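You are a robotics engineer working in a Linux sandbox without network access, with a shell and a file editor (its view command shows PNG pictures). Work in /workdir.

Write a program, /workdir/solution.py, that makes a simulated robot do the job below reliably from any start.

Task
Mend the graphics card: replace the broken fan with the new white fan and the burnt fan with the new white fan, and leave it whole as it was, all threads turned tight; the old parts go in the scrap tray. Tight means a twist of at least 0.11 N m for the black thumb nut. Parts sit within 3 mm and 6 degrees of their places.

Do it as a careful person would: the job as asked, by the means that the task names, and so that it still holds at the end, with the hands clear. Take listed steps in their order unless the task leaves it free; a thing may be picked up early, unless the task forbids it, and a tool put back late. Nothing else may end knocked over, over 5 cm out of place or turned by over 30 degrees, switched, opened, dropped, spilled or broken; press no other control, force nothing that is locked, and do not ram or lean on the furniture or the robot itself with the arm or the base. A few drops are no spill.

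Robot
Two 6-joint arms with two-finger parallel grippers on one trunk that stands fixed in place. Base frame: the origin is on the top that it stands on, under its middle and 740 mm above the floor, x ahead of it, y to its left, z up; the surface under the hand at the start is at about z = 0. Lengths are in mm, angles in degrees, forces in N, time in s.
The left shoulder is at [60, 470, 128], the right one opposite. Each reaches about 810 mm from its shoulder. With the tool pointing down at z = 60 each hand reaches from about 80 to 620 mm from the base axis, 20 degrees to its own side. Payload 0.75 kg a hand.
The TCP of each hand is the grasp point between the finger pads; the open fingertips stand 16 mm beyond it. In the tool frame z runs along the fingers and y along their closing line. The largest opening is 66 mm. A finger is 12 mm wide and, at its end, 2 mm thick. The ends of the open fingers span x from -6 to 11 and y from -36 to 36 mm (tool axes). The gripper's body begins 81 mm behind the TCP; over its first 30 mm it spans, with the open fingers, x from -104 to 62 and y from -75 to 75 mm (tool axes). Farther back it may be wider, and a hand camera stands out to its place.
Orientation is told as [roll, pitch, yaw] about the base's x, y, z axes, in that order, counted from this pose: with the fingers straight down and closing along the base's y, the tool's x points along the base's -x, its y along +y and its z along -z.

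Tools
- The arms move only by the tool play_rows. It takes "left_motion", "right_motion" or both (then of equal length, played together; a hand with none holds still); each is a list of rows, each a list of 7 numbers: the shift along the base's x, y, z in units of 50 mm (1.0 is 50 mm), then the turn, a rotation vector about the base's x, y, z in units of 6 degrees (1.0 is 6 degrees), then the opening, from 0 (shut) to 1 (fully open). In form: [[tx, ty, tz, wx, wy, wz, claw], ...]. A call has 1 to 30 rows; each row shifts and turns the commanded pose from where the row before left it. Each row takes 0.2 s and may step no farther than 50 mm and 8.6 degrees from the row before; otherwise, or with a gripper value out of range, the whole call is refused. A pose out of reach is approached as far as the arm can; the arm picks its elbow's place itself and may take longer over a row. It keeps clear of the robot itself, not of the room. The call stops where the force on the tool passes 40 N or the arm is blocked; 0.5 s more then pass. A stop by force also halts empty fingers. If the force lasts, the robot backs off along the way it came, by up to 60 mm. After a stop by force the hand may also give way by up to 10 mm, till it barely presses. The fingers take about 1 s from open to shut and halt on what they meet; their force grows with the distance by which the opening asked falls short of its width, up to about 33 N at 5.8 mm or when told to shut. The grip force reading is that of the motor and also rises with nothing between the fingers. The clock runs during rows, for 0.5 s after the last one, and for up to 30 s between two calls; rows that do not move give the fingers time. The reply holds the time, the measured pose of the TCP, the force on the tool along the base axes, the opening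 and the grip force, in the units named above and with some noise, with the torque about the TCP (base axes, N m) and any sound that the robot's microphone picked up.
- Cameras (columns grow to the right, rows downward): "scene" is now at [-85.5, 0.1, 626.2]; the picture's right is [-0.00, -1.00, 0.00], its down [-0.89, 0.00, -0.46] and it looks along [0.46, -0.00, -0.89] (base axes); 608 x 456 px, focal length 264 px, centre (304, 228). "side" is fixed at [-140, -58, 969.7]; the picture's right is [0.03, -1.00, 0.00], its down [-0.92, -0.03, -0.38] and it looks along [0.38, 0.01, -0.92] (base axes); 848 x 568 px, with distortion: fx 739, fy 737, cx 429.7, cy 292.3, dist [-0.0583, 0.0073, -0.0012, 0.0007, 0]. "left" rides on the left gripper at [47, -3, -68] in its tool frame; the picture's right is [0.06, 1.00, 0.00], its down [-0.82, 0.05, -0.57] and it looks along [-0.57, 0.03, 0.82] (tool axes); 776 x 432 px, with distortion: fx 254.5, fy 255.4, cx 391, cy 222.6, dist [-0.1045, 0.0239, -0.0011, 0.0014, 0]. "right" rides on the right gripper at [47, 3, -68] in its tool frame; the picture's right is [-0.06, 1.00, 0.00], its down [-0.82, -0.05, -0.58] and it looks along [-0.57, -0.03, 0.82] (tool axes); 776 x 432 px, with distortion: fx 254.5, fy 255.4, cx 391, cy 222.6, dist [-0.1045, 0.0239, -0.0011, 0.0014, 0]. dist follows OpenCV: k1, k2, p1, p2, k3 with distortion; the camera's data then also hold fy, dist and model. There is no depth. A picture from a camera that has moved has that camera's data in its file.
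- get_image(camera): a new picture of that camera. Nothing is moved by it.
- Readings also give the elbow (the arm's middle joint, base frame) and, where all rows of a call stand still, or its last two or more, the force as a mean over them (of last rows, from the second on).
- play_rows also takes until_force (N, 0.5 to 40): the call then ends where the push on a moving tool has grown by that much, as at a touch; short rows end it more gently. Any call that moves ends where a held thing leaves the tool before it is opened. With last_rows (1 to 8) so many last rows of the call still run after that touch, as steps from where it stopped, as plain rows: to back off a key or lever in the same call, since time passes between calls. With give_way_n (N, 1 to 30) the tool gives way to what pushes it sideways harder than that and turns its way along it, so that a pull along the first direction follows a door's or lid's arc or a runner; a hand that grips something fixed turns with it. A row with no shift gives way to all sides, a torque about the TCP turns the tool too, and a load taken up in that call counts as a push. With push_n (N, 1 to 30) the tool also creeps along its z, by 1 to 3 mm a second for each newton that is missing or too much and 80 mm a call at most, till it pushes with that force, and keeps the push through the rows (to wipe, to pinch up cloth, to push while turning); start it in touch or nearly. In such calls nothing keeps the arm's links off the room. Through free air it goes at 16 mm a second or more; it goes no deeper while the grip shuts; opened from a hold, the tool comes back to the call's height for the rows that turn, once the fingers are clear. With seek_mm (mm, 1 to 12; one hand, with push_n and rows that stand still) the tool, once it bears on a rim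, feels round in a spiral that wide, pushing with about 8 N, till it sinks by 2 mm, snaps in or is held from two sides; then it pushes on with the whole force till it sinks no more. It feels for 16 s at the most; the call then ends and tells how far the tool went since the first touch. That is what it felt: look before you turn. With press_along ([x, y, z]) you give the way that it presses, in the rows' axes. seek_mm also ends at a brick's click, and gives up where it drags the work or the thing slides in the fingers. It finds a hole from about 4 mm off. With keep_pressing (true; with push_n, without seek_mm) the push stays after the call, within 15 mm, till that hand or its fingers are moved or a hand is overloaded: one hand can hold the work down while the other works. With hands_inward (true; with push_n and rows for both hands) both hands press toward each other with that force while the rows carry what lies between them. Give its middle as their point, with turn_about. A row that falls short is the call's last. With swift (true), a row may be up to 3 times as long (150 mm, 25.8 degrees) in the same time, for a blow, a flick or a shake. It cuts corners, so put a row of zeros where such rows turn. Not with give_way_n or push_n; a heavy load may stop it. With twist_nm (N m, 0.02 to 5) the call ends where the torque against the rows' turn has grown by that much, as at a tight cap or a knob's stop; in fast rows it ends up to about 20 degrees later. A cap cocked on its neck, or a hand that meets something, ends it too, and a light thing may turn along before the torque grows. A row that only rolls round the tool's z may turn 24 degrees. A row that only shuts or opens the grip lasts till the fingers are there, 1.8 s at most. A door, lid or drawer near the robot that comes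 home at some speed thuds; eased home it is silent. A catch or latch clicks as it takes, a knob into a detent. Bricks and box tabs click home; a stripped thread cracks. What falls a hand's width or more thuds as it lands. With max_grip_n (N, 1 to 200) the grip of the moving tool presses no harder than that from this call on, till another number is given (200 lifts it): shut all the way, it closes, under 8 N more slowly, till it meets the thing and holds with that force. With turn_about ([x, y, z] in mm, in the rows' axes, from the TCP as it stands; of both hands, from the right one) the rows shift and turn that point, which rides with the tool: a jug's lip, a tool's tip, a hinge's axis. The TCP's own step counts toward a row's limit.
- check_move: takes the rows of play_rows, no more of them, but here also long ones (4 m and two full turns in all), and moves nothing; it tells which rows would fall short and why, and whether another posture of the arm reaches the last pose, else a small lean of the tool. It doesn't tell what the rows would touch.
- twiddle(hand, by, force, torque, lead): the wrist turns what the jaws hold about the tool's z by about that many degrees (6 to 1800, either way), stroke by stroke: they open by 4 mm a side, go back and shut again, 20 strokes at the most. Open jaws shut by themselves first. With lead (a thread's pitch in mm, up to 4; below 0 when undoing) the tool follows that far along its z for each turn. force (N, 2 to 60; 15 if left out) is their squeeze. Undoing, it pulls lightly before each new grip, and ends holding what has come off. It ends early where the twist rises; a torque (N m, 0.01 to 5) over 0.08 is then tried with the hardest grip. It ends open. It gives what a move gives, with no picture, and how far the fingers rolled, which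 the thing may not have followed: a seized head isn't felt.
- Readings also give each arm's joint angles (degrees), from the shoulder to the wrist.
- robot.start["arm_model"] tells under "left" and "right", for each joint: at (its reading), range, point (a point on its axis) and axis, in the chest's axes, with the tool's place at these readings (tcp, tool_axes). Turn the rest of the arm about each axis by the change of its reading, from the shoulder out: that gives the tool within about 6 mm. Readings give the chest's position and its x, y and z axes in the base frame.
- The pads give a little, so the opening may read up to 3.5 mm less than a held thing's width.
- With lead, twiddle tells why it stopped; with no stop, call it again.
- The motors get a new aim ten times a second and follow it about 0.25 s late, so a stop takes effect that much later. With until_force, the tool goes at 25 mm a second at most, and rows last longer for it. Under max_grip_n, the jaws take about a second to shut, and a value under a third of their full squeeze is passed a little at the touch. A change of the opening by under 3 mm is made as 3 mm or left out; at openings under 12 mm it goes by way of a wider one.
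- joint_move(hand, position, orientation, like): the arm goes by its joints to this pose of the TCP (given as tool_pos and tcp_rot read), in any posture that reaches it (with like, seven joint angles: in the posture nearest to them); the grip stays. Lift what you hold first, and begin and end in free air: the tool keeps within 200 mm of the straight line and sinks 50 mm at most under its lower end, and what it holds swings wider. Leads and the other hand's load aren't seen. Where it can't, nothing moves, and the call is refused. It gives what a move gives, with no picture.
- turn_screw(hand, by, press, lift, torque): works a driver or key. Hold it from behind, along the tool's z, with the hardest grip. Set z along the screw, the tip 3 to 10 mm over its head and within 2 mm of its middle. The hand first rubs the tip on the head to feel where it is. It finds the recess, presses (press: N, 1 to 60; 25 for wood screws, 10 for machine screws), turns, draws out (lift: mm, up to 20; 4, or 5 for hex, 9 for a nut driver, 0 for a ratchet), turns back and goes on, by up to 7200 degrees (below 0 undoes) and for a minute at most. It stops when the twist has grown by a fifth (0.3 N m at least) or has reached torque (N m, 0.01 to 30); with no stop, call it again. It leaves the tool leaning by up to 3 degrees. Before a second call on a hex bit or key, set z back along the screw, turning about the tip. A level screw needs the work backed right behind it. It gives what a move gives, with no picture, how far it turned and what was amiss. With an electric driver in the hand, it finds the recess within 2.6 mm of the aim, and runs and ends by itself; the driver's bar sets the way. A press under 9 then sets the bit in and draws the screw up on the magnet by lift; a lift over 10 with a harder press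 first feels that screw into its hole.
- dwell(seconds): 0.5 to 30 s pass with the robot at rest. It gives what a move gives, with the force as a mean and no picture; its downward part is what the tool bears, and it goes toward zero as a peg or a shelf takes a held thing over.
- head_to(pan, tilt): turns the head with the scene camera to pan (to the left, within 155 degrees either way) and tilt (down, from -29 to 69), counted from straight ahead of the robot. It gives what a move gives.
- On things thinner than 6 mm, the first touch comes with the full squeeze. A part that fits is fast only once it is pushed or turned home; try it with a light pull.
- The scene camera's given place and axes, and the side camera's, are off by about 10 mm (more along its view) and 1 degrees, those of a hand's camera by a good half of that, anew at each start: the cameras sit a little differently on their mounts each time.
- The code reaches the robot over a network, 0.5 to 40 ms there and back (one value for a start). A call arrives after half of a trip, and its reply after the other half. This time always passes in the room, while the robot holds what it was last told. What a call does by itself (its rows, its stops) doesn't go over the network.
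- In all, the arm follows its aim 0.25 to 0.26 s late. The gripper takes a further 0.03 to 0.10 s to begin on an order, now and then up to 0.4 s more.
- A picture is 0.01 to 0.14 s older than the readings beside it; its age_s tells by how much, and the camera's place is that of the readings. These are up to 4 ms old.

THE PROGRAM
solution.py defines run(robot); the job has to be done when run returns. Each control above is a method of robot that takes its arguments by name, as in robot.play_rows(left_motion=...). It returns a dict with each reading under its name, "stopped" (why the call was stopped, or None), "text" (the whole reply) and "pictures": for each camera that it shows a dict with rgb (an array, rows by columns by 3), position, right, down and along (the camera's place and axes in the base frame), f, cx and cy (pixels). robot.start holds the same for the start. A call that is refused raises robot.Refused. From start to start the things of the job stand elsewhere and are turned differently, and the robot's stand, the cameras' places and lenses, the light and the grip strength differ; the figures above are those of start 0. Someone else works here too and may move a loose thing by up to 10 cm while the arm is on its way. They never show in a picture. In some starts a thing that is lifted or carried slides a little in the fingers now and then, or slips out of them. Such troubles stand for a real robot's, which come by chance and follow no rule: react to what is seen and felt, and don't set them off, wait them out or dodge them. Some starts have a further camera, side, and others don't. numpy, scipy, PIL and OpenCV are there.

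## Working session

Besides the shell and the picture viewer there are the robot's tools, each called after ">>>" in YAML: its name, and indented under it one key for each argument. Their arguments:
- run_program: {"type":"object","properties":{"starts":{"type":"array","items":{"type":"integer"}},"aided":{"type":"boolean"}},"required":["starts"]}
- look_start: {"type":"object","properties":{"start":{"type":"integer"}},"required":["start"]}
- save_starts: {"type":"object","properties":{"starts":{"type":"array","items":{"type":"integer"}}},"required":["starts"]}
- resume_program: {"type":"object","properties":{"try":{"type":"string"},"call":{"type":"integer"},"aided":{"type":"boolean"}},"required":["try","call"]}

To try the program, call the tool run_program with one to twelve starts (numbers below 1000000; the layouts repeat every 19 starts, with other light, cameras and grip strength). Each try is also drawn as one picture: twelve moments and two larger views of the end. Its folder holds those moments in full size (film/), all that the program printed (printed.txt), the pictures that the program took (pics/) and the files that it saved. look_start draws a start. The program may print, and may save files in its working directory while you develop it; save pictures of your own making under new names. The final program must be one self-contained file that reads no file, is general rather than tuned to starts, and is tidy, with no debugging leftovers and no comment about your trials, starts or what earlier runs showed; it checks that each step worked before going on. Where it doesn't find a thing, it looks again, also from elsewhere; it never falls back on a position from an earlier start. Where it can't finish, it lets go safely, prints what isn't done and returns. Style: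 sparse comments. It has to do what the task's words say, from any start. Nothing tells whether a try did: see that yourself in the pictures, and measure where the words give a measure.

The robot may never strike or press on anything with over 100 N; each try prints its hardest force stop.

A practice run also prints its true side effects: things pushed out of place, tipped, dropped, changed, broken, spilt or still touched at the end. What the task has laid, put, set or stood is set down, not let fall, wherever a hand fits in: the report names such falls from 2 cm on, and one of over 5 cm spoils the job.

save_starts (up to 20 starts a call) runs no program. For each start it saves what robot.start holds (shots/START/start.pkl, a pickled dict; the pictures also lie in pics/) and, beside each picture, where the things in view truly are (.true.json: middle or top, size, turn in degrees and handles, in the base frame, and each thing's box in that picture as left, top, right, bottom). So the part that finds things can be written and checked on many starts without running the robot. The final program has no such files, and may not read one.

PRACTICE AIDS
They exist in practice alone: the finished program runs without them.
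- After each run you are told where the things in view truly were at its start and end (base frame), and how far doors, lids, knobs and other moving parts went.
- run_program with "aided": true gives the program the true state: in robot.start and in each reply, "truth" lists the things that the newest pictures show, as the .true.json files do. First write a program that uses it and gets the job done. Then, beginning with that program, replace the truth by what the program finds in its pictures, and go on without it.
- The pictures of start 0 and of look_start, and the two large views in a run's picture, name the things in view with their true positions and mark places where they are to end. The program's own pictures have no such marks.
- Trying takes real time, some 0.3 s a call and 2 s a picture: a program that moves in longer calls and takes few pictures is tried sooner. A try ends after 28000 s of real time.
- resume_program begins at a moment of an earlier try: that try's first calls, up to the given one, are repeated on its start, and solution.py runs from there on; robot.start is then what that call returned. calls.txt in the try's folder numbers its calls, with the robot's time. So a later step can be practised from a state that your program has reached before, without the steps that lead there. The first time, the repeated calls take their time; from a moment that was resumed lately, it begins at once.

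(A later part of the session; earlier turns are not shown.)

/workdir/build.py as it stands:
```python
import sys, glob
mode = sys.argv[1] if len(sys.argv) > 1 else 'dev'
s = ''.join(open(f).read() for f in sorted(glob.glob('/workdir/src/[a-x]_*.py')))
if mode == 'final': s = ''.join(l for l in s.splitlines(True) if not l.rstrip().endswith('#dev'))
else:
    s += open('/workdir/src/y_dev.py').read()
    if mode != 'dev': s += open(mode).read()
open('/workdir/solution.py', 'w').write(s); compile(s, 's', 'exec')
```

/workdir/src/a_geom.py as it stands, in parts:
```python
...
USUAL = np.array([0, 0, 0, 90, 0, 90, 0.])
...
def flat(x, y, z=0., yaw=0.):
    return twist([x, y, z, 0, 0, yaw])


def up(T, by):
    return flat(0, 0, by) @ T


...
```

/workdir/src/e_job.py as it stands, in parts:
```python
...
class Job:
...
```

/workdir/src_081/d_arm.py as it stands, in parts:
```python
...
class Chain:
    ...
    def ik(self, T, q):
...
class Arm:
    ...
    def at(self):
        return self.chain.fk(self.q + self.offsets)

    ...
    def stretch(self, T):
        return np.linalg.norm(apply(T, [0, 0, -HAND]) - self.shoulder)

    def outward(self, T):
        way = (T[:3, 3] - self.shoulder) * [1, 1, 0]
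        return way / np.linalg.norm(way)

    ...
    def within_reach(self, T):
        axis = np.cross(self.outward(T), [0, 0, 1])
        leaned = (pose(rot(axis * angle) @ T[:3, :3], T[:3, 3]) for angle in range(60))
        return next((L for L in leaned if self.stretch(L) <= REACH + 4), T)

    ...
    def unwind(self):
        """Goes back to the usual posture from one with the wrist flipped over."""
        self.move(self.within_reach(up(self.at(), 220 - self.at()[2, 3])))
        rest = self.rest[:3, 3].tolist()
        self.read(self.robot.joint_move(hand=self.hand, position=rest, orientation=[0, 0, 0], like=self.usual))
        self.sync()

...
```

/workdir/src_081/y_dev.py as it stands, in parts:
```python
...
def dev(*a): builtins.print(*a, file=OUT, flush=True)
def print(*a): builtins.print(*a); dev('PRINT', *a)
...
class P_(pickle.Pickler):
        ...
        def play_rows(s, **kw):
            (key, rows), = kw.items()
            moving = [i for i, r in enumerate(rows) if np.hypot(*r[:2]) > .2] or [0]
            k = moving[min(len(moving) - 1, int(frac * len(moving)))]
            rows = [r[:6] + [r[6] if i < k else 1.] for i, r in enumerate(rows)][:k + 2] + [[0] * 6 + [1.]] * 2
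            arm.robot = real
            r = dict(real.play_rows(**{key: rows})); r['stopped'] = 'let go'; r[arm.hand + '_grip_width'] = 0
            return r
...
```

View /workdir/v/a.png

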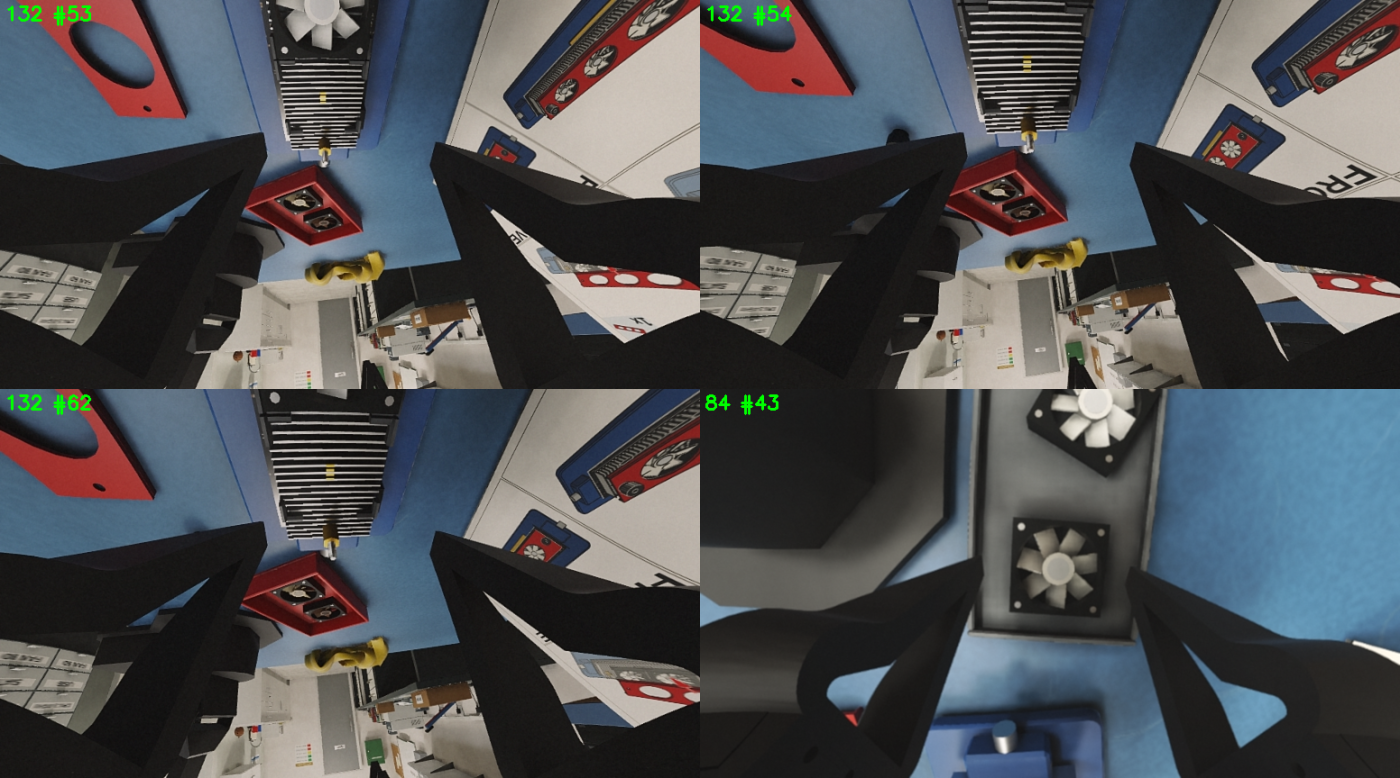

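```bash
cd /workdir && python3 - <<'E'
import glob,re,collections
R=collections.defaultdict(list)
for f in sorted(glob.glob('runs/08[013]*/dev.txt')+glob.glob('runs/077*/dev.txt')):
    n=int(f.split('start')[1].split('/')[0]); last=None; step=None
    for l in open(f):
        if l.startswith('STEP'): step=' '.join(l.split()[1:3])
        if l.startswith('   plan'): last=l.split()
        if l.startswith('   settle') and last:
            if int(last[6])>=15 or int(last[1])>45: R[n%19].append(f'{n}:{step[:9]} c{last[1]} {last[2][0]} y{last[4]} p{last[6]}')
            last=None
for k in sorted(R): print(k,' | '.join(R[k]))
E
cat > exp_w.py <<'E'
def main(robot):
    job = Job(robot)
    arm = job.arms[1]
    print(arm.q)
    arm.unwind(up(flat(*-30 * arm.outward(arm.at())) @ arm.at(), 20))
    print(arm.q, arm.joints, arm.position, arm.stretch(arm.at()))
    q = arm.q
    print(arm.chain.ik(arm.rest, q), arm.chain.ik(arm.within_reach(arm.at()), q))
E
python3 build.py exp_w.py
```

```text
1 58:scrap_fan c20 r y180 p18 | 77:scrap_fan c20 r y180 p18
4 80:fit_fan b c21 l y0 p15
6 63:fit_fan b c18 l y0 p15 | 82:fit_fan b c18 l y0 p15
7 64:scrap_fan c20 l y0 p15 | 64:fit_fan b c53 l y0 p24 | 83:fit_fan b c50 l y0 p24
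8 65:fit_fan b c40 l y0 p24 | 84:fit_fan b c41 l y0 p24 | 84:fit_fan b c58 l y90 p6
9 66:fit_fan b c17 l y0 p15
10 200:scrap_fan c19 l y0 p15 | 200:fit_fan b c51 l y180 p0 | 200:fit_fan b c38 l y0 p18 | 67:fit_fan b c51 l y180 p0 | 67:fit_fan b c40 l y0 p18 | 162:scrap_fan c19 l y0 p15 | 162:fit_fan b c51 l y180 p0 | 162:fit_fan b c39 l y0 p18 | 181:fit_fan b c51 l y180 p0 | 181:fit_fan b c40 l y0 p18 | 86:fit_fan b c51 l y180 p0 | 86:fit_fan b c39 l y0 p18
12 69:fit_fan b c56 l y90 p0
13 203:fit_fan b c29 l y0 p24 | 70:fit_fan b c29 l y0 p24 | 89:fit_fan b c28 l y0 p24
16 206:scrap_fan c26 r y180 p24 | 206:fit_fan b c23 r y180 p21 | 54:fit_fan b c21 r y180 p21 | 73:fit_fan b c24 r y180 p21
18 56:fit_fan b c73 l y0 p39 | 75:fit_fan b c72 l y0 p39 | 75:put_on_nu c32 l y-105 p27 | 132:fit_fan b c70 l y0 p39 | 75:fit_fan b c73 l y0 p39
```

>>> run_program:
  starts: [86]
  aided: true

```text
start 86: the program ran to its end; ended at 2 s after 2 calls; force stops 0; side effects: none; picture: runs/084_start86/film.png
truly, at the start (base frame, mm): clamped graphics card middle [170.0, 123.0, 36.0], turned -103.0 degrees; white fan middle [254.0, 428.0, 10.0], turned 154.0 degrees; white fan middle [170.0, 123.0, 54.0], turned -103.0 degrees; white fan middle [201.0, 365.0, 10.0], turned -120.0 degrees; red shroud middle [170.0, 123.0, 59.0], turned -103.0 degrees; black thumb nut middle [194.0, 219.0, 72.0], turned -103.0 degrees; black thumb nut middle [147.0, 27.0, 72.0], turned -103.0 degrees; broken fan middle [184.0, 179.0, 54.0], turned -103.0 degrees; burnt fan middle [157.0, 67.0, 54.0], turned -103.0 degrees; vga scrap top [234.0, -152.0, 4.0], turned -57.0 degrees; graphics card leaflet middle [465.0, 155.0, 133.0], turned -83.0 degrees; spares tray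 middle [222.0, 401.0, 6.0], turned -120.0 degrees; scrap tray middle [234.0, -152.0, 14.0], turned -57.0 degrees
truly, at the end (base frame, mm): clamped graphics card middle [170.0, 123.0, 36.0], turned -103.0 degrees; white fan middle [254.0, 428.0, 10.0], turned 154.0 degrees; white fan middle [170.0, 123.0, 54.0], turned -103.0 degrees; white fan middle [201.0, 365.0, 10.0], turned -120.0 degrees; red shroud middle [170.0, 123.0, 59.0], turned -103.0 degrees; black thumb nut middle [194.0, 219.0, 72.0], turned -103.0 degrees; black thumb nut middle [147.0, 27.0, 72.0], turned -103.0 degrees; broken fan middle [184.0, 179.0, 54.0], turned -103.0 degrees; burnt fan middle [157.0, 67.0, 54.0], turned -103.0 degrees; vga scrap top [234.0, -152.0, 4.0], turned -57.0 degrees; spares tray middle [222.0, 401.0, 6.0], turned -120.0 degrees; scrap tray middle [234.0, -152.0, 14.0], turned -57.0 degrees; graphics card leaflet middle [465.0, 155.0, 133.0], turned -83.0 degrees
[ 64.4  50.4   9.5   0.1 120.9  63.8]
[ 64.4  53.5   2.    0.  126.8  64.2] [64.4, 53.5, 0.0, 2.0, 0.0, 126.8, 64.2] [282.9, -5.0, 229.1] 604.0268147072409
[  7.1   75.32 -87.53  -0.02 192.25   7.04] [ 64.4  62.6 -18.4  -0.  132.1  64.2]
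```

```bash
cd /workdir && cat > exp_w.py <<'E'
def main(robot):
    job = Job(robot)
    arm = min(job.arms, key=lambda a: a.q[2])
    T = arm.at()
    for d in (80, 130, 200):
        place = (flat(*-d * arm.outward(T)) @ T)[:3, 3].round(1).tolist()
        r = robot.joint_move(hand=arm.hand, position=place, orientation=[0, 0, 0], like=USUAL.tolist())
        print(d, place, r[arm.hand + '_tool_pos'], r[arm.hand + '_joint angles'], r['time_s'], r['stopped'], [l for l in r['text'].split('\n') if not l.startswith(('left', 'right', 'chest', 'head', 'time_s'))])
E
python3 build.py exp_w.py
```

```text
(no output)
```

>>> run_program:
  starts: [86]
  aided: true

```text
start 86: the program ran to its end; ended at 4 s after 3 calls; force stops 0; side effects: none; picture: runs/085_start86/film.png
truly, at the start (base frame, mm): clamped graphics card middle [170.0, 123.0, 36.0], turned -103.0 degrees; white fan middle [254.0, 428.0, 10.0], turned 154.0 degrees; white fan middle [170.0, 123.0, 54.0], turned -103.0 degrees; white fan middle [201.0, 365.0, 10.0], turned -120.0 degrees; red shroud middle [170.0, 123.0, 59.0], turned -103.0 degrees; black thumb nut middle [194.0, 219.0, 72.0], turned -103.0 degrees; black thumb nut middle [147.0, 27.0, 72.0], turned -103.0 degrees; broken fan middle [184.0, 179.0, 54.0], turned -103.0 degrees; burnt fan middle [157.0, 67.0, 54.0], turned -103.0 degrees; vga scrap top [234.0, -152.0, 4.0], turned -57.0 degrees; graphics card leaflet middle [465.0, 155.0, 133.0], turned -83.0 degrees; spares tray middle [222.0, 401.0, 6.0], turned -120.0 degrees; scrap tray middle [234.0, -152.0, 14.0], turned -57.0 degrees
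truly, at the end (base frame, mm): clamped graphics card middle [170.0, 123.0, 36.0], turned -103.0 degrees; white fan middle [254.0, 428.0, 10.0], turned 154.0 degrees; white fan middle [170.0, 123.0, 54.0], turned -103.0 degrees; white fan middle [201.0, 365.0, 10.0], turned -120.0 degrees; red shroud middle [170.0, 123.0, 59.0], turned -103.0 degrees; black thumb nut middle [194.0, 219.0, 72.0], turned -103.0 degrees; black thumb nut middle [147.0, 27.0, 72.0], turned -103.0 degrees; broken fan middle [184.0, 179.0, 54.0], turned -103.0 degrees; burnt fan middle [157.0, 67.0, 54.0], turned -103.0 degrees; vga scrap top [234.0, -152.0, 4.0], turned -57.0 degrees; spares tray middle [222.0, 401.0, 6.0], turned -120.0 degrees; scrap tray middle [234.0, -152.0, 14.0], turned -57.0 degrees; graphics card leaflet middle [465.0, 155.0, 133.0], turned -83.0 degrees
80 [252.6, -67.7, 224.2] [282.7, -5.6, 232.9] [64.4, 53.0, 0.0, 2.1, -0.1, 126.7, 63.8] 1.9 None []
130 [231.0, -112.8, 224.2] [282.7, -5.5, 232.9] [64.4, 53.0, 0.0, 2.1, -0.1, 126.8, 63.8] 2.9 None []
200 [200.8, -175.9, 224.2] [282.7, -5.5, 232.9] [64.4, 53.0, 0.0, 2.1, -0.1, 126.8, 63.8] 3.9 None []
```

```bash
cd /workdir && rm -rf /tmp/expw && mkdir /tmp/expw && cat > exp_w.py <<'E'
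def main(robot):
    import os
    for k in range(20):
        try: os.mkdir('/tmp/expw/%d' % k); break
        except FileExistsError: pass
    job = Job(robot)
    arm = min(job.arms, key=lambda a: a.q[2]); h = arm.hand
    T = arm.at(); o = arm.outward(T)
    def show(t, r): print(k, t, r[h + '_tool_pos'], r[h + '_joint angles'], r['time_s'], r['stopped'], [l for l in r['text'].split('\n') if not l.startswith(('left', 'right', 'chest', 'head', 'time_s'))])
    def rows(t, *steps): show(t, robot.play_rows(**{h + '_motion': [[*(np.array(s) / 50).tolist(), 0, 0, 0, 1] for s in steps]}))
    def jm(t, p, like=USUAL.tolist()): show(t, robot.joint_move(hand=h, position=np.round(p, 1).tolist(), orientation=[0, 0, 0], **({'like': like} if like else {})))
    if k == 0:
        print(robot.check_move(**{h + '_motion': [[*(-o * .9).tolist(), 0, 0, 0, 1]] * 3})['text'][:600])
        rows('in', *[-45 * o] * 3); rows('in', *[-45 * o] * 2)
    if k == 1:
        rows('out', 15 * o, 0 * o); rows('in', *[-45 * o] * 3)
    if k == 2:
        jm('rest', arm.rest[:3, 3])
    if k == 3:
        jm('nolike', T[:3, 3] - 100 * o, None); jm('like', T[:3, 3] - 100 * o, [64, 5, 0, 100, 0, 75, 64])
E
python3 build.py exp_w.py
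```

```text
(no output)
```

>>> run_program:
  starts: [86,86,86,86]
  aided: true

```text
start 86: the program ran to its end; ended at 3 s after 3 calls; force stops 0; side effects: none; picture: runs/086_start86/film.png
truly, at the start (base frame, mm): clamped graphics card middle [170.0, 123.0, 36.0], turned -103.0 degrees; white fan middle [254.0, 428.0, 10.0], turned 154.0 degrees; white fan middle [170.0, 123.0, 54.0], turned -103.0 degrees; white fan middle [201.0, 365.0, 10.0], turned -120.0 degrees; red shroud middle [170.0, 123.0, 59.0], turned -103.0 degrees; black thumb nut middle [194.0, 219.0, 72.0], turned -103.0 degrees; black thumb nut middle [147.0, 27.0, 72.0], turned -103.0 degrees; broken fan middle [184.0, 179.0, 54.0], turned -103.0 degrees; burnt fan middle [157.0, 67.0, 54.0], turned -103.0 degrees; vga scrap top [234.0, -152.0, 4.0], turned -57.0 degrees; graphics card leaflet middle [465.0, 155.0, 133.0], turned -83.0 degrees; spares tray middle [222.0, 401.0, 6.0], turned -120.0 degrees; scrap tray middle [234.0, -152.0, 14.0], turned -57.0 degrees
truly, at the end (base frame, mm): clamped graphics card middle [170.0, 123.0, 36.0], turned -103.0 degrees; white fan middle [254.0, 428.0, 10.0], turned 154.0 degrees; white fan middle [170.0, 123.0, 54.0], turned -103.0 degrees; white fan middle [201.0, 365.0, 10.0], turned -120.0 degrees; red shroud middle [170.0, 123.0, 59.0], turned -103.0 degrees; black thumb nut middle [194.0, 219.0, 72.0], turned -103.0 degrees; black thumb nut middle [147.0, 27.0, 72.0], turned -103.0 degrees; broken fan middle [184.0, 179.0, 54.0], turned -103.0 degrees; burnt fan middle [157.0, 67.0, 54.0], turned -103.0 degrees; vga scrap top [234.0, -152.0, 4.0], turned -57.0 degrees; scrap tray middle [234.0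, -152.0, 14.0], turned -57.0 degrees; spares tray middle [222.0, 401.0, 6.0], turned -120.0 degrees; graphics card leaflet middle [465.0, 155.0, 133.0], turned -83.0 degrees
every row is in reach
0 in [283.9, -4.2, 225.4] [64.4, 53.4, 0.0, 3.1, -0.2, 126.3, 63.8] 2.1 stopped in row 3 (right hand): the arm was blocked; the commanded pose is now the measured one ['stops so far: 1', 'stopped in row 3 (right hand): the arm was blocked; the commanded pose is now the measured one']
0 in [283.1, -5.5, 227.9] [64.4, 53.3, 0.0, 2.6, -0.1, 126.7, 63.8] 2.8 None ['stops so far: 1']
```

```bash
cd /workdir && ls && cat /tmp/expw; echo; cat exp_w.py; cat build.py; wc -l src/*
```

```text
base.py
build.py
cams10.pkl
core.py
dev.py
dev2.py
dr.py
e1.py
ed.py
exp.py
exp_drop.py
exp_n.py
exp_p.py
exp_q.py
exp_r.py
exp_s.py
exp_t.py
exp_u.py
exp_w.py
final_a.py
fing.pkl
fing1.py
fing2.py
fing3.pkl
fing3.py
held_nuts.pkl
ins.py
kin.py
lg.py
nuts.pkl
o1.txt
o2.txt
ortho.py
pics
pics.py
runs
sheet.py
shots
show.py
slides.py
solution.py
src
src_030
src_037
src_054
src_062
src_077
src_081
start0
t1.py
t10.py
t11.py
t12.py
t13.py
t14.py
t15.py
t16.py
t17.py
t18.py
t2.py
t3.py
t4.py
t5.py
t6.py
t7.py
t8.py
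t9.py
tw.py
v
vis.py

def main(robot):
    import os
    for k in range(20):
        try: os.mkdir('/tmp/expw/%d' % k); break
        except FileExistsError: pass
    job = Job(robot)
    arm = min(job.arms, key=lambda a: a.q[2]); h = arm.hand
    T = arm.at(); o = arm.outward(T)
    def show(t, r): print(k, t, r[h + '_tool_pos'], r[h + '_joint angles'], r['time_s'], r['stopped'], [l for l in r['text'].split('\n') if not l.startswith(('left', 'right', 'chest', 'head', 'time_s'))])
    def rows(t, *steps): show(t, robot.play_rows(**{h + '_motion': [[*(np.array(s) / 50).tolist(), 0, 0, 0, 1] for s in steps]}))
    def jm(t, p, like=USUAL.tolist()): show(t, robot.joint_move(hand=h, position=np.round(p, 1).tolist(), orientation=[0, 0, 0], **({'like': like} if like else {})))
    if k == 0:
        print(robot.check_move(**{h + '_motion': [[*(-o * .9).tolist(), 0, 0, 0, 1]] * 3})['text'][:600])
        rows('in', *[-45 * o] * 3); rows('in', *[-45 * o] * 2)
    if k == 1:
        rows('out', 15 * o, 0 * o); rows('in', *[-45 * o] * 3)
    if k == 2:
        jm('rest', arm.rest[:3, 3])
    if k == 3:
        jm('nolike', T[:3, 3] - 100 * o, None); jm('like', T[:3, 3] - 100 * o, [64, 5, 0, 100, 0, 75, 64])
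import sys, glob
mode = sys.argv[1] if len(sys.argv) > 1 else 'dev'
s = ''.join(open(f).read() for f in sorted(glob.glob('/workdir/src/[a-x]_*.py')))
if mode == 'final': s = ''.join(l for l in s.splitlines(True) if not l.rstrip().endswith('#dev'))
else:
    s += open('/workdir/src/y_dev.py').read()
    if mode != 'dev': s += open(mode).read()
open('/workdir/solution.py', 'w').write(s); compile(s, 's', 'exec')
  103 src/a_geom.py
  181 src/b_vision.py
  246 src/c_things.py
  492 src/d_arm.py
  777 src/e_job.py
  122 src/y_dev.py
 1921 totalcat: /tmp/expw: Is a directory
```

```bash
cd /workdir && cat src/d_arm.py
```

```text
# ---------------------------------------------------------------- the arms

def finger_edges(width):
    E = np.vstack([line([8.54, 2.16, 14], [15.74, 18, -22], [1, 0, .5], 1.6),
                   line([6.5, .04, 15.12], [.5, -.06, 14.9], [0, -.2, 1], .75),
                   line([-2.23, .15, 13], [-23.28, 6.02, -45], [-1, 0, 0], 2)])
    E[:, 1] += width / 2
    return np.vstack([E, E * np.tile([1, -1, 1], 3)])


def camera_mount(view, given, width):
    """The hand camera's true pose in the tool's frame, from the fingers in its picture."""
    E, light = finger_edges(width), view.rgb.max(2)
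    soft = cv2.GaussianBlur(np.clip(light, 40, 100), (0, 0), 2)
    across = view.normals(inv(given), E)[1]
    shifts = np.array(list(itertools.product(range(-12, 13), range(-12, 13), range(-20, 21, 2))))
    uv = view.project(apply(inv(given), E[:, :3]) - shifts[:, None])
    best = shifts[(sample(soft, uv + 3 * across) - sample(soft, uv - 3 * across)).mean(1).argmax()]
    x, _, _, share = fit(view, lambda x: inv(given @ twist(x)), lambda *_: [(-light, E)],
                         np.diag([6, 6, 10, .75, .75, .75]) ** 2, (6, 3, 2, 2), np.r_[best, 0, 0, 0])
    return given @ twist(x), share


def about_pads(x):
    return flat(0, 0, 10) @ twist(x) @ flat(0, 0, -10)


def polyline(points):
    return np.vstack([np.linspace(a, b, 8) for a, b in zip(points, points[1:])])


def round_trunk(A, B):
    """Corners that keep the way between two poses off the trunk."""
    gaps = np.hypot(*np.linspace(A[:2, 3], B[:2, 3]).T)
    if gaps.min() > min(170, gaps[0], gaps[-1]) - 5:
        return []
    x = np.clip(max(A[0, 3], B[0, 3]), 140, 170)
    return [flat(x - P[0, 3], 0) @ P for P in (A, B) if P[0, 3] < x - 10]


class Chain:
    """An arm's kinematics."""

    def __init__(self, start, hand):
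        model, chest = start['arm_model'][hand], np.array(start['chest position'])
        self.zero = np.array(model['at'])[JOINTS]
        self.points = np.array(model['point'])[JOINTS] + chest
        self.axes = np.array(model['axis'])[JOINTS]
        self.axes /= np.linalg.norm(self.axes, axis=1)[:, None]
        self.tool = pose(Rotation.from_matrix(np.array(model['tool_axes']).T).as_matrix(), model['tcp'] + chest)

    def links(self, q):
        turns = [pose(R, p - R @ p) for p, R in zip(self.points, rot(self.axes * (q - self.zero)[:, None]))]
        return np.array(list(itertools.accumulate(turns, np.matmul)))

    def fk(self, q):
        return self.links(q)[-1] @ self.tool

    def jacobian(self, q, ahead=0.):
        links = self.links(q)
        axes = np.einsum('nij,nj->ni', links[:, :3, :3], self.axes)
        points = np.einsum('nij,nj->ni', links[:, :3, :3], self.points) + links[:, :3, 3]
        point = apply(links[-1] @ self.tool, [0, 0, ahead])
        return np.vstack([np.radians(np.cross(axes, point - points)).T, axes.T])

    def ik(self, T, q):
        for _ in range(60):
            step = np.linalg.solve(self.jacobian(q), diff(T, self.fk(q)))
            q = q + step / max(1, abs(step).max() / 12)
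            if abs(step).max() < 1e-3:
                return q
        raise Trouble('a pose is out of reach')


class Arm:
    """Moves one arm in true poses.

    The joints' offsets from their readings are estimated from the pictures, together with the pose of the
    thing looked at. Their sag and friction are learned as the arm moves, and the aim leads them by that much.
    """
    FRICTION = np.array([.36, .68, .35, .06, .06, .4])
    SCATTER = np.array([.1, .12, .18, .08, .08, .15])

    def __init__(self, robot, hand):
        self.robot, self.hand = robot, hand
        self.chain = Chain(robot.start, hand)
        self.shoulder = self.chain.points[1]
        self.rest = down([300, np.sign(self.shoulder[1]) * 440, 240])
        self.read(robot.start)
        self.command, self.aim, self.opening = self.reading, self.q, 1.
        self.drag = np.c_[np.zeros(6), self.FRICTION]
        self.drag_P = np.array([np.diag(s) ** 2 for s in zip([.15, .4, .3, .1, .1, .15], [.1, .2, .1, 0, 0, .12])])
        self.offsets, self.card_offsets, self.q_seen = np.zeros(6), np.zeros(6), self.q
        self.P = np.diag([1, 1.5, 1.5, 2.5, 2.5, 3] + [0] * 6) ** 2
        self.subject = self.held = self.hold = self.view = None
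        self.in_step, self.busy = False, False
        self.given_mount = self.mount = inv(self.reading) @ View(robot.start['pictures'][hand]).T
        self.clockwise = -np.sign(self.chain.jacobian(self.q)[5, 5])

    def read(self, reply):
        self.position, self.angles = reply[self.hand + '_tool_pos'], reply[self.hand + '_tcp_rot']
        self.joints = reply[self.hand + '_joint angles']
        self.reading = pose(Rotation.from_euler('xyz', self.angles, degrees=True).as_matrix() @ DOWN, self.position)
        self.q = np.array(self.joints)[JOINTS]
        if self.q[2] > 25:
            self.q = self.chain.ik(self.reading, self.q)
        self.width = reply[self.hand + '_grip_width']
        self.torque = -np.dot(reply[self.hand + '_moment'], self.reading[:3, 2])
        self.borne = reply[self.hand + '_ft_force'][2]
        self.r = reply  #dev

    def at(self):
        return self.chain.fk(self.q + self.offsets)

    # Reach

    def stretch(self, T):
        return np.linalg.norm(apply(T, [0, 0, -HAND]) - self.shoulder)

    def outward(self, T):
        way = (T[:3, 3] - self.shoulder) * [1, 1, 0]
        return way / np.linalg.norm(way)

    def bearing(self, T):
        return np.degrees(np.arctan2(*self.outward(T)[1::-1]))

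    def handy_yaw(self, T, period):
        """Of the frame's like turns, the one that twists the wrist least."""
        twisted = heading(T) - self.bearing(T)
        return wrap(twisted, period) - twisted

    def cramp(self, T):
        """How much too near the gripper's body comes to the arm's own foot or to the trunk, or the forearm to the trunk."""
        x, y, _ = apply(inv(T), [[*self.shoulder[:2], T[2, 3] + 95], [0, 0, T[2, 3] + 95]]).T
        forearm = np.hypot(*np.linspace(self.shoulder, apply(T, [0, 0, -HAND]))[:, :2].T).min()
        return max(0, 95 - forearm, *[100, 40] - np.hypot(np.maximum(abs(x + 21) - 83, 0), np.maximum(abs(y) - 75, 0)))

    def strain(self, T):
        """The cramp, and how much too far the elbow is folded or the wrist straightened or twisted."""
        if self.stretch(T) > REACH:
            return 3 * self.cramp(T)
        q = self.chain.ik(T, USUAL[JOINTS])
        return 3 * self.cramp(T) + 8 * max(0, q[2] - 150, 30 - q[4], abs(wrap(q[5])) + abs(self.offsets[5]) - 167)

    def within_reach(self, T):
        axis = np.cross(self.outward(T), [0, 0, 1])
        leaned = (pose(rot(axis * angle) @ T[:3, :3], T[:3, 3]) for angle in range(60))
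        return next((L for L in leaned if self.stretch(L) <= REACH + 4), T)

    # Commands

    def sync(self):
        """Makes the commanded pose known again, as it is not at first, after a stop or after falling short."""
        self.command, self.aim, self.in_step = self.reading, self.q, False
        with contextlib.suppress(self.robot.Refused):
            self.read(self.robot.joint_move(hand=self.hand, position=self.position, orientation=self.angles, like=self.joints))
            self.in_step = True
        self.drag_P[:, 0, 0] += .15 ** 2

    def unwind(self, T):
        """Goes by the joints into the usual posture: rows lead out of neither a flipped wrist nor a straight elbow."""
        place = T[:3, 3].tolist()
        self.read(self.robot.joint_move(hand=self.hand, position=place, orientation=[0, 0, 0], like=USUAL.tolist()))
        self.sync()

    def play(self, aims, opening=None):
        self.opening = self.opening if opening is None else opening
        rows, start, here = [], self.q, self.at()
        for aim in aims:
            step = diff(self.chain.fk(aim), self.command)
            most = 8.2 if (aim - self.aim)[:5].any() else 23.6
            n = int(max(np.linalg.norm(step[:3]) / 48, np.linalg.norm(step[3:]) / most)) + 1
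            rows += [(step / n / [50, 50, 50, 6, 6, 6]).tolist() + [float(self.opening)]] * n
            self.command, self.aim = self.chain.fk(aim), aim
        stopped = None
        while rows and not stopped:
            reply = self.robot.play_rows(**{self.hand + '_motion': rows[:30]})
            self.read(reply)
            rows, stopped = rows[30:], reply['stopped']
            dev_reply(self, reply)  #dev
        self.drag_P[:, 0, 0] += (.006 * abs(self.q - start)[:5].max()) ** 2
        if stopped:
            self.command, self.aim, self.in_step = self.reading, self.q, False
        if self.held and self.width < self.held.width - 5:
            lost, self.held = self.held, None
            lost.lose((self.at() if stopped else here) @ self.hold)
            self.subject = None
            raise Trouble(f'the {lost.name} slipped out of the fingers')
        if stopped:
            raise Trouble(stopped)

    def lead(self, q, way=0):
        lever = self.chain.jacobian(q)[2]
        sag, loaded = lever * [0, .11, .14, 0, 0, 0], (lever + 7.8) * [0, -.068, 0, 0, 0, 0]
        return sag + self.drag[:, 0] + way * (self.drag[:, 1] + loaded)

    def learn(self, way, freed=False):
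        miss = self.aim - self.q - self.lead(self.q, way)
        if not self.in_step or abs(miss).max() > 2:
            return
        for j in np.flatnonzero((abs(way) > .99) | WRIST & freed):
            h, P = np.array([1, way[j]]), self.drag_P[j]
            P[0, 0] += (.3 * self.SCATTER[j]) ** 2
            gain = P @ h / (h @ P @ h + self.SCATTER[j] ** 2)
            self.drag[j] += gain * miss[j]
            P -= np.outer(gain, h @ P)

    def grip(self, opening):
        self.play([self.aim], opening)

    def relax(self):
        self.play([self.q + self.lead(self.q)])

    def roll(self, by):
        self.play(np.linspace(self.aim, self.aim + [0, 0, 0, 0, 0, by * self.clockwise], int(abs(by) / 23.5) + 2)[1:])

    def roll_to(self, angle):
        self.roll(angle - self.aim[5] * self.clockwise)

    def move(self, *goals, step=35., opening=None):
        """Straight lines through free air; the last joint takes its own way so that it stays in range."""
        q, aims, arm = self.q + self.offsets, [], np.array([1, 1, 1, 1, 1, 0])
        for goal in goals:
            end = self.chain.ik(goal, q)
            end[5] = np.clip(wrap(end[5]), -172, 172)
            start, spin = self.chain.fk(q * arm), np.array([q[5], end[5]])
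            d = diff(self.chain.fk(end * arm), start)
            turn = d[3:] + [0, 0, self.clockwise * (spin[0] - spin[1])]
            n = int(max(np.linalg.norm(d[:3]) / step, np.linalg.norm(turn) / 7.5)) + 1
            for s in np.arange(1, n + 1) / n:
                p = self.chain.ik(pose(rot(d[3:] * s) @ start[:3, :3], start[:3, 3] + d[:3] * s), q * arm)
                p[5] += spin @ [1 - s, s]
                way, q = np.clip((p - q) / .05, -1, 1), p
                aims.append(q - self.offsets + self.lead(q - self.offsets, way))
        self.play(aims + aims[-1:], opening)
        short = abs(self.aim - self.q)[:5]
        if (short <= [2, 3, 3, 1, 1]).all():
            return self.learn(way)
        dev('   FELL SHORT', self.aim - self.q)  #dev
        self.sync()
        if short.max() > 20:
            raise Trouble('the arm falls far short of its aim')

    def swing(self, T, opening=None):
        """For turning the hand from down to level and back, where the forearm rolls a long way."""
        here = self.at()
        d = diff(T, here)
        self.move(*[pose(rot(d[3:] * s) @ here[:3, :3], here[:3, 3] + d[:3] * s) for s in np.arange(1, 15) / 14], opening=opening)

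    def beside_middle(self):
        side = np.sign(self.shoulder[1])
        return down([MEETING[0], side * 200, MEETING[2]], -90 * side)

    def travel(self, T, opening=None):
        if slant(self.at()) > 55:
            self.move(self.at() @ flat(0, 0, -35), step=12)
            self.swing(self.beside_middle())
        here, goals = self.at(), [T]
        if apart(here, T) > 25 or np.linalg.norm(diff(here, T)[3:]) > 20:
            start, end = (up(P, max(0, TRAVEL_Z - P[2, 3])) for P in (here, T))
            corners = start, *round_trunk(start, end), end
            goals = [P for P in corners if not np.allclose(P, here) and not np.allclose(P, T)] + goals
        self.move(*map(self.within_reach, goals), opening=opening)

    # Fine moves

    def nudge(self, dq, rows=2, shake=False):
        """A small step of the joints; a shake of the last one frees the wrist, which then needs no lead."""
        sticky = ~(WRIST & shake)
        way = np.sign(dq) * (abs(dq) > [.01, .01, .01, .02, .02, .15]) * sticky
        half = self.drag[:, 1] / 2
        resting = np.clip(self.aim - self.q - self.lead(self.q), -half, half) * (way == 0) * sticky
        aims = self.q + self.lead(self.q + dq, way) + resting + np.outer(np.linspace(0, 1, rows) if rows > 2 else (1, 1), dq)
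        aims[0, 5] += 1.5 * shake
        self.play(aims)
        return way

    def settle(self, T, side=.6, height=1., tilt=1., yaw=.5):
        """Brings the fingertips to the pose, leaving as many of the sticky joints alone as it can."""
        weights, tips, drag = np.array([20, 20, 1 / height, 1 / tilt, 1 / tilt, 10]), flat(0, 0, TIP), self.drag.copy()
        for attempt in range(12):
            miss, J = diff(T @ tips, self.at() @ tips), self.chain.jacobian(self.q + self.offsets, TIP)
            if attempt and miss[2] < -1.5 and self.borne > 20:
                self.drag = drag
                raise Trouble('something is in the way of the hand')
            for large in ([], [1], [0], [2], [0, 1], [1, 2], [0, 2], [0, 1, 2]):
                used, dq = large + [3, 4, 5], np.zeros(6)
                dq[used] = np.linalg.lstsq(weights[:, None] * J[:, used], weights * miss, rcond=None)[0]
                left = miss - J @ dq
                if max(abs(left[2]) / height, np.hypot(*left[3:5]) / tilt) < 1 + (attempt / 7) ** 2 and np.hypot(*left[:2]) < .1:
                    break
            if not large and np.hypot(*miss[:2]) < side and abs(miss[5]) < yaw:
                break
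            if abs(dq).max() > 4:
                self.move(T, step=15)
            else:
                q0 = self.q  #dev
                self.learn(self.nudge(dq, shake=True), freed=True)
                if VERBOSE: dev('      nudge', miss, dq, self.q - q0 - dq)  #dev
        dev('   settle', attempt, -diff(T @ tips, self.at() @ tips))  #dev
        miss = diff(T @ tips, self.at() @ tips)
        if np.linalg.norm(miss[:3]) > 4 or abs(miss[5]) > yaw + 3:
            raise Trouble('the hand does not get to its place')

    def plumb(self, q):
        """Joint step that lowers the fingertips straight by 1 mm, with the shoulder and the wrist alone."""
        dq, used = np.zeros(6), [1, 3, 4, 5]
        dq[used] = np.linalg.solve(self.chain.jacobian(q, TIP)[np.ix_([0, 1, 2, 5], used)], [0, 0, -1, 0])
        return dq

    def above(self, T, by):
        """The pose from which sinking by that much leads to T."""
        q = self.chain.ik(T, self.q)
        return self.chain.fk(q - by * self.plumb(q - by / 2 * self.plumb(q)))

    def sink(self, by):
        """Returns the share of the way that the hand went."""
        q, before = self.q + self.offsets, apply(self.at(), [0, 0, TIP])[2]
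        self.nudge(by * self.plumb(q + by / 2 * self.plumb(q)), 2 + int(abs(by) / 3))
        return (before - apply(self.at(), [0, 0, TIP])[2]) / by

    def give(self):
        """The way down that one degree of the shoulder makes: a measure for light pushes."""
        return 1 / abs(self.plumb(self.q)[1])

    def touch_down(self, limit, share=.65):
        floor = self.at()[2, 3] - limit
        while self.sink(self.give()) > share:
            if self.at()[2, 3] < floor:
                raise Trouble('nothing bears the part')

    def steer(self, T, shake=0.):
        """The shoulder's aim creeps down, to a light push at most, while the wrist keeps the fingertips over T.

        Returns whether something bears the hand.
        """
        J, tips = self.chain.jacobian(self.q + self.offsets, TIP), flat(0, 0, TIP)
        miss, way = diff(T @ tips, self.at() @ tips)[[0, 1, 5]], np.zeros(6)
        way[1] = -np.sign(J[2, 1])

        def push():
            return (self.aim - self.q - self.lead(self.q, way))[1] * way[1]

        aim = self.aim + way * (np.clip(push() + .25, 0, .9) - push())
        dq = np.r_[0, 0, 0, .7 * np.linalg.solve(J[[0, 1, 5], 3:], miss)]
        sticky = np.sign(dq) * (abs(dq) > [0, 0, 0, .04, .04, .2]) * (not shake)
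        aim = np.where(WRIST & ((sticky != 0) | bool(shake)), self.q + dq + self.lead(self.q, sticky), aim)
        self.play(aim + np.outer([shake, -shake, 0] if shake else [0, 0], np.arange(6) == 5))
        if VERBOSE: dev('      steer', miss, round(push(), 2), self.r[self.hand + '_ft_force'])  #dev
        return push() > .65

    def lift(self, by):
        goal = self.at()[2, 3] + by
        for _ in range(5):
            if self.at()[2, 3] < goal - 3:
                self.sink(self.at()[2, 3] - goal)
        return self.at()[2, 3] > goal - by / 2

    # Holding

    def grasp(self, thing, grip):
        """Shuts the fingers on a thing; grip is the pose meant for the tool in the thing's frame."""
        self.grip(0)
        self.subject = None
        if abs(self.width + 1.5 - thing.width) > 2.5:
            raise Trouble(f'the fingers did not close on the {thing.name}')
        self.held, self.hold = thing, twist(diff(inv(self.at()) @ thing.T @ grip) * [1, 0, 1, 0, 1, 0]) @ inv(grip)
        thing.seated, thing.handled, thing.failed_grips = False, True, []

    def release(self, room):
        self.relax()
        thing, self.held, self.subject = self.held, None, None
        thing.T = self.at() @ self.hold
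        self.grip(min(1, (thing.width + room) / 66))

    def carried(self):
        return self.at() @ self.hold

    # Seeing

    def snap(self):
        picture = self.robot.get_image(camera=self.hand)['pictures'][self.hand]
        dev_picture(self, picture)  #dev
        return View(picture)

    def picture(self, with_load=False):
        view, to_camera = self.snap(), inv(self.mount)
        rim = polyline(np.array([[-30, 8, -62], [-1.5, 0, 15], [8.4, 0, 15.2], [8.4, 1.8, 15.2], [18.5, 24, -36],
                                 [22, 45, -45], [20, 70, -60]]) + [0, self.width / 2, 0])
        for side in (1, -1):
            uv = view.project(apply(to_camera, rim * [1, side, 1]))
            far = uv[-1, 0] + side * 600
            view.hide(np.vstack([uv, [far, uv[-1, 1]], [far, 900], [uv[0, 0], 900]]))
        if self.held and not with_load:
            loop = polyline(np.array([[1, 1, 0], [1, -1, 0], [-1, -1, 0], [-1, 1, 0], [1, 1, 0]]))
            for z in (0, .5, 1):
                view.hide(view.project(apply(to_camera @ self.hold, (loop + [0, 0, z]) * self.held.size)))
        return view

    def calibrate(self):
        self.mount, share = camera_mount(self.snap(), self.given_mount, self.width)
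        dev('   mount', self.hand, diff(inv(self.given_mount) @ self.mount), share)  #dev
        return share > .6

    def seen(self, T):
        return inv(self.at() @ self.mount) @ T

    def refine(self, thing, T, start):
        """Fits the thing and the joints' offsets to the picture; returns merit, pose, offsets and covariance."""
        way = abs(self.q - self.q_seen)[:5].max()
        drift = np.r_[np.array([.06, .06, .06, .15, .15]) + .01 * way, .05 + .001 * way, .1, .1, 0, 0, 0, .02]
        x, P = np.r_[np.zeros(6), diff(inv(thing.T) @ T)], self.P + np.diag(drift ** 2)
        propped = thing.fallen and (slant(T) > 1 or T[2, 3] > 1)
        tracked = thing is self.subject and np.hypot(*x[6:8]) < 8 and abs(x[11]) < 5
        if tracked:
            T = thing.T
        else:
            T, spread = (T, thing.fallen_spread) if propped else (level(T), thing.spread)
            x, P = np.zeros(12), linalg.block_diag(P[:6, :6], np.diag(spread) ** 2)
            if not thing.fallen:
                x[8] = (T - thing.T)[2, 3]
                T = up(T, -x[8])
        x[6:8] += start

        def place(x):
            return inv(self.chain.fk(self.q + self.offsets + x[:6]) @ self.mount) @ T @ twist(x[6:])

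        x, P, count, share = fit(self.view, place, thing.edges, P, thing.reaches, x)
        doubt = np.trace(np.linalg.inv(np.linalg.inv(P)[6:, 6:])[:2, :2]) ** .5
        FITS.append((count, round(float(share), 2), round(float(doubt), 1)))  #dev
        lenient = .15 * (tracked or thing.fallen and thing is self.subject)
        sound = count >= thing.least * (1 - .3 * tracked) and share > thing.least_share - lenient and doubt < 2.5
        merit = count * share ** 3 * sound * thing.trust(self.view, place(x)) * (1 - .1 * propped)
        return merit, T @ twist(x[6:]), self.offsets + x[:6], P

    def locate(self, thing, places, span, limit, allowed):
        attitudes, least = (thing.attitudes, .65) if len(places) > 1 else ([np.eye(4)], .45)
        found = [(score, T @ D) for T in places for score, D in
                 match(self.view, self.seen(T), thing.near, span, thing.turns(limit), thing.step, thing.in_sight)]
        found = sorted((item for item in found if item[0] > least and allowed(item[1])), key=lambda item: -item[0])
        if not found and thing is self.subject and not thing.fallen:
            found = [(0, places[0])]
        fits = [self.refine(thing, T @ attitude, start)
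                for _, T in found[:2 + min(len(places), 12)] for start in thing.starts for attitude in attitudes]
        fits = [result for result in fits if result[0] and allowed(result[1])]
        dev_look(self, thing, found, fits)  #dev
        return [(*result, thing.overturned) for result in fits]

    def look(self, thing, span=40, allowed=lambda T: True, may_lie=None):
        """Finds a thing near its last known place, lying anyhow if it fell; corrects its pose and the joints' offsets."""
        self.view, faces, limit = self.picture(), [thing.overturned], thing.turn_limit
        rounds = [[thing.T], [up(thing.T, z) for z in thing.heights]]
        if thing.fallen and thing is not self.subject:
            rounds, span, limit = thing.landings(), span + 30, 90
            faces = sorted(may_lie or thing.faces, key=lambda face: face == thing.overturned)
        for places in filter(None, rounds):
            fits = []
            for thing.overturned in faces:
                fits += self.locate(thing, places, span, limit, allowed)
            if fits:
                _, thing.T, self.offsets, self.P, thing.overturned = max(fits, key=lambda result: result[0])
                self.subject, self.q_seen = thing, self.q
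                return True
        return False

    def height_above(self, thing):
        """The tool's height in a thing's frame, by the camera alone."""
        X, P = self.seen(thing.T), np.diag([3, 3, 6, 1, 1, 1]) ** 2
        x = fit(self.picture(), lambda x: X @ twist(x), thing.edges, P, thing.reaches, np.zeros(6))[0]
        return inv(self.mount @ X @ twist(x))[2, 3]

    def inspect(self):
        """Measures how the held thing sits in the fingers, where it may have slid or swung."""
        thing, view = self.held, self.picture(with_load=True)

        def fit_from(hold, start):
            x, _, count, share = fit(view, lambda x: inv(self.mount) @ about_pads(x) @ hold, thing.edges_held,
                                     np.diag(thing.play) ** 2, thing.reaches_held, np.array(start, float))
            FITS.append((count * share - np.linalg.norm(x), count, round(share, 2), x))  #dev
            sound = count >= thing.least_held and share > thing.share_held
            return (count * share - np.linalg.norm(x)) * sound, about_pads(x) @ hold

        for swings in ([0], [-12, 12, -24, 24, -36, 36]):
            fits = [fit_from(about_pads([0, 0, 0, 0, swing, 0]) @ self.hold, [dx, 0, dz, 0, 0, 0])
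                    for swing in swings for dx in (0, -3, 3) for dz in (0, 4)]
            merit, hold = max(fits, key=lambda result: result[0])
            dev('   inspect', thing.name, swings, *max(FITS, key=lambda f: f[0])[1:]); FITS.clear()  #dev
            if merit > 0:
                self.hold = hold
                return
```

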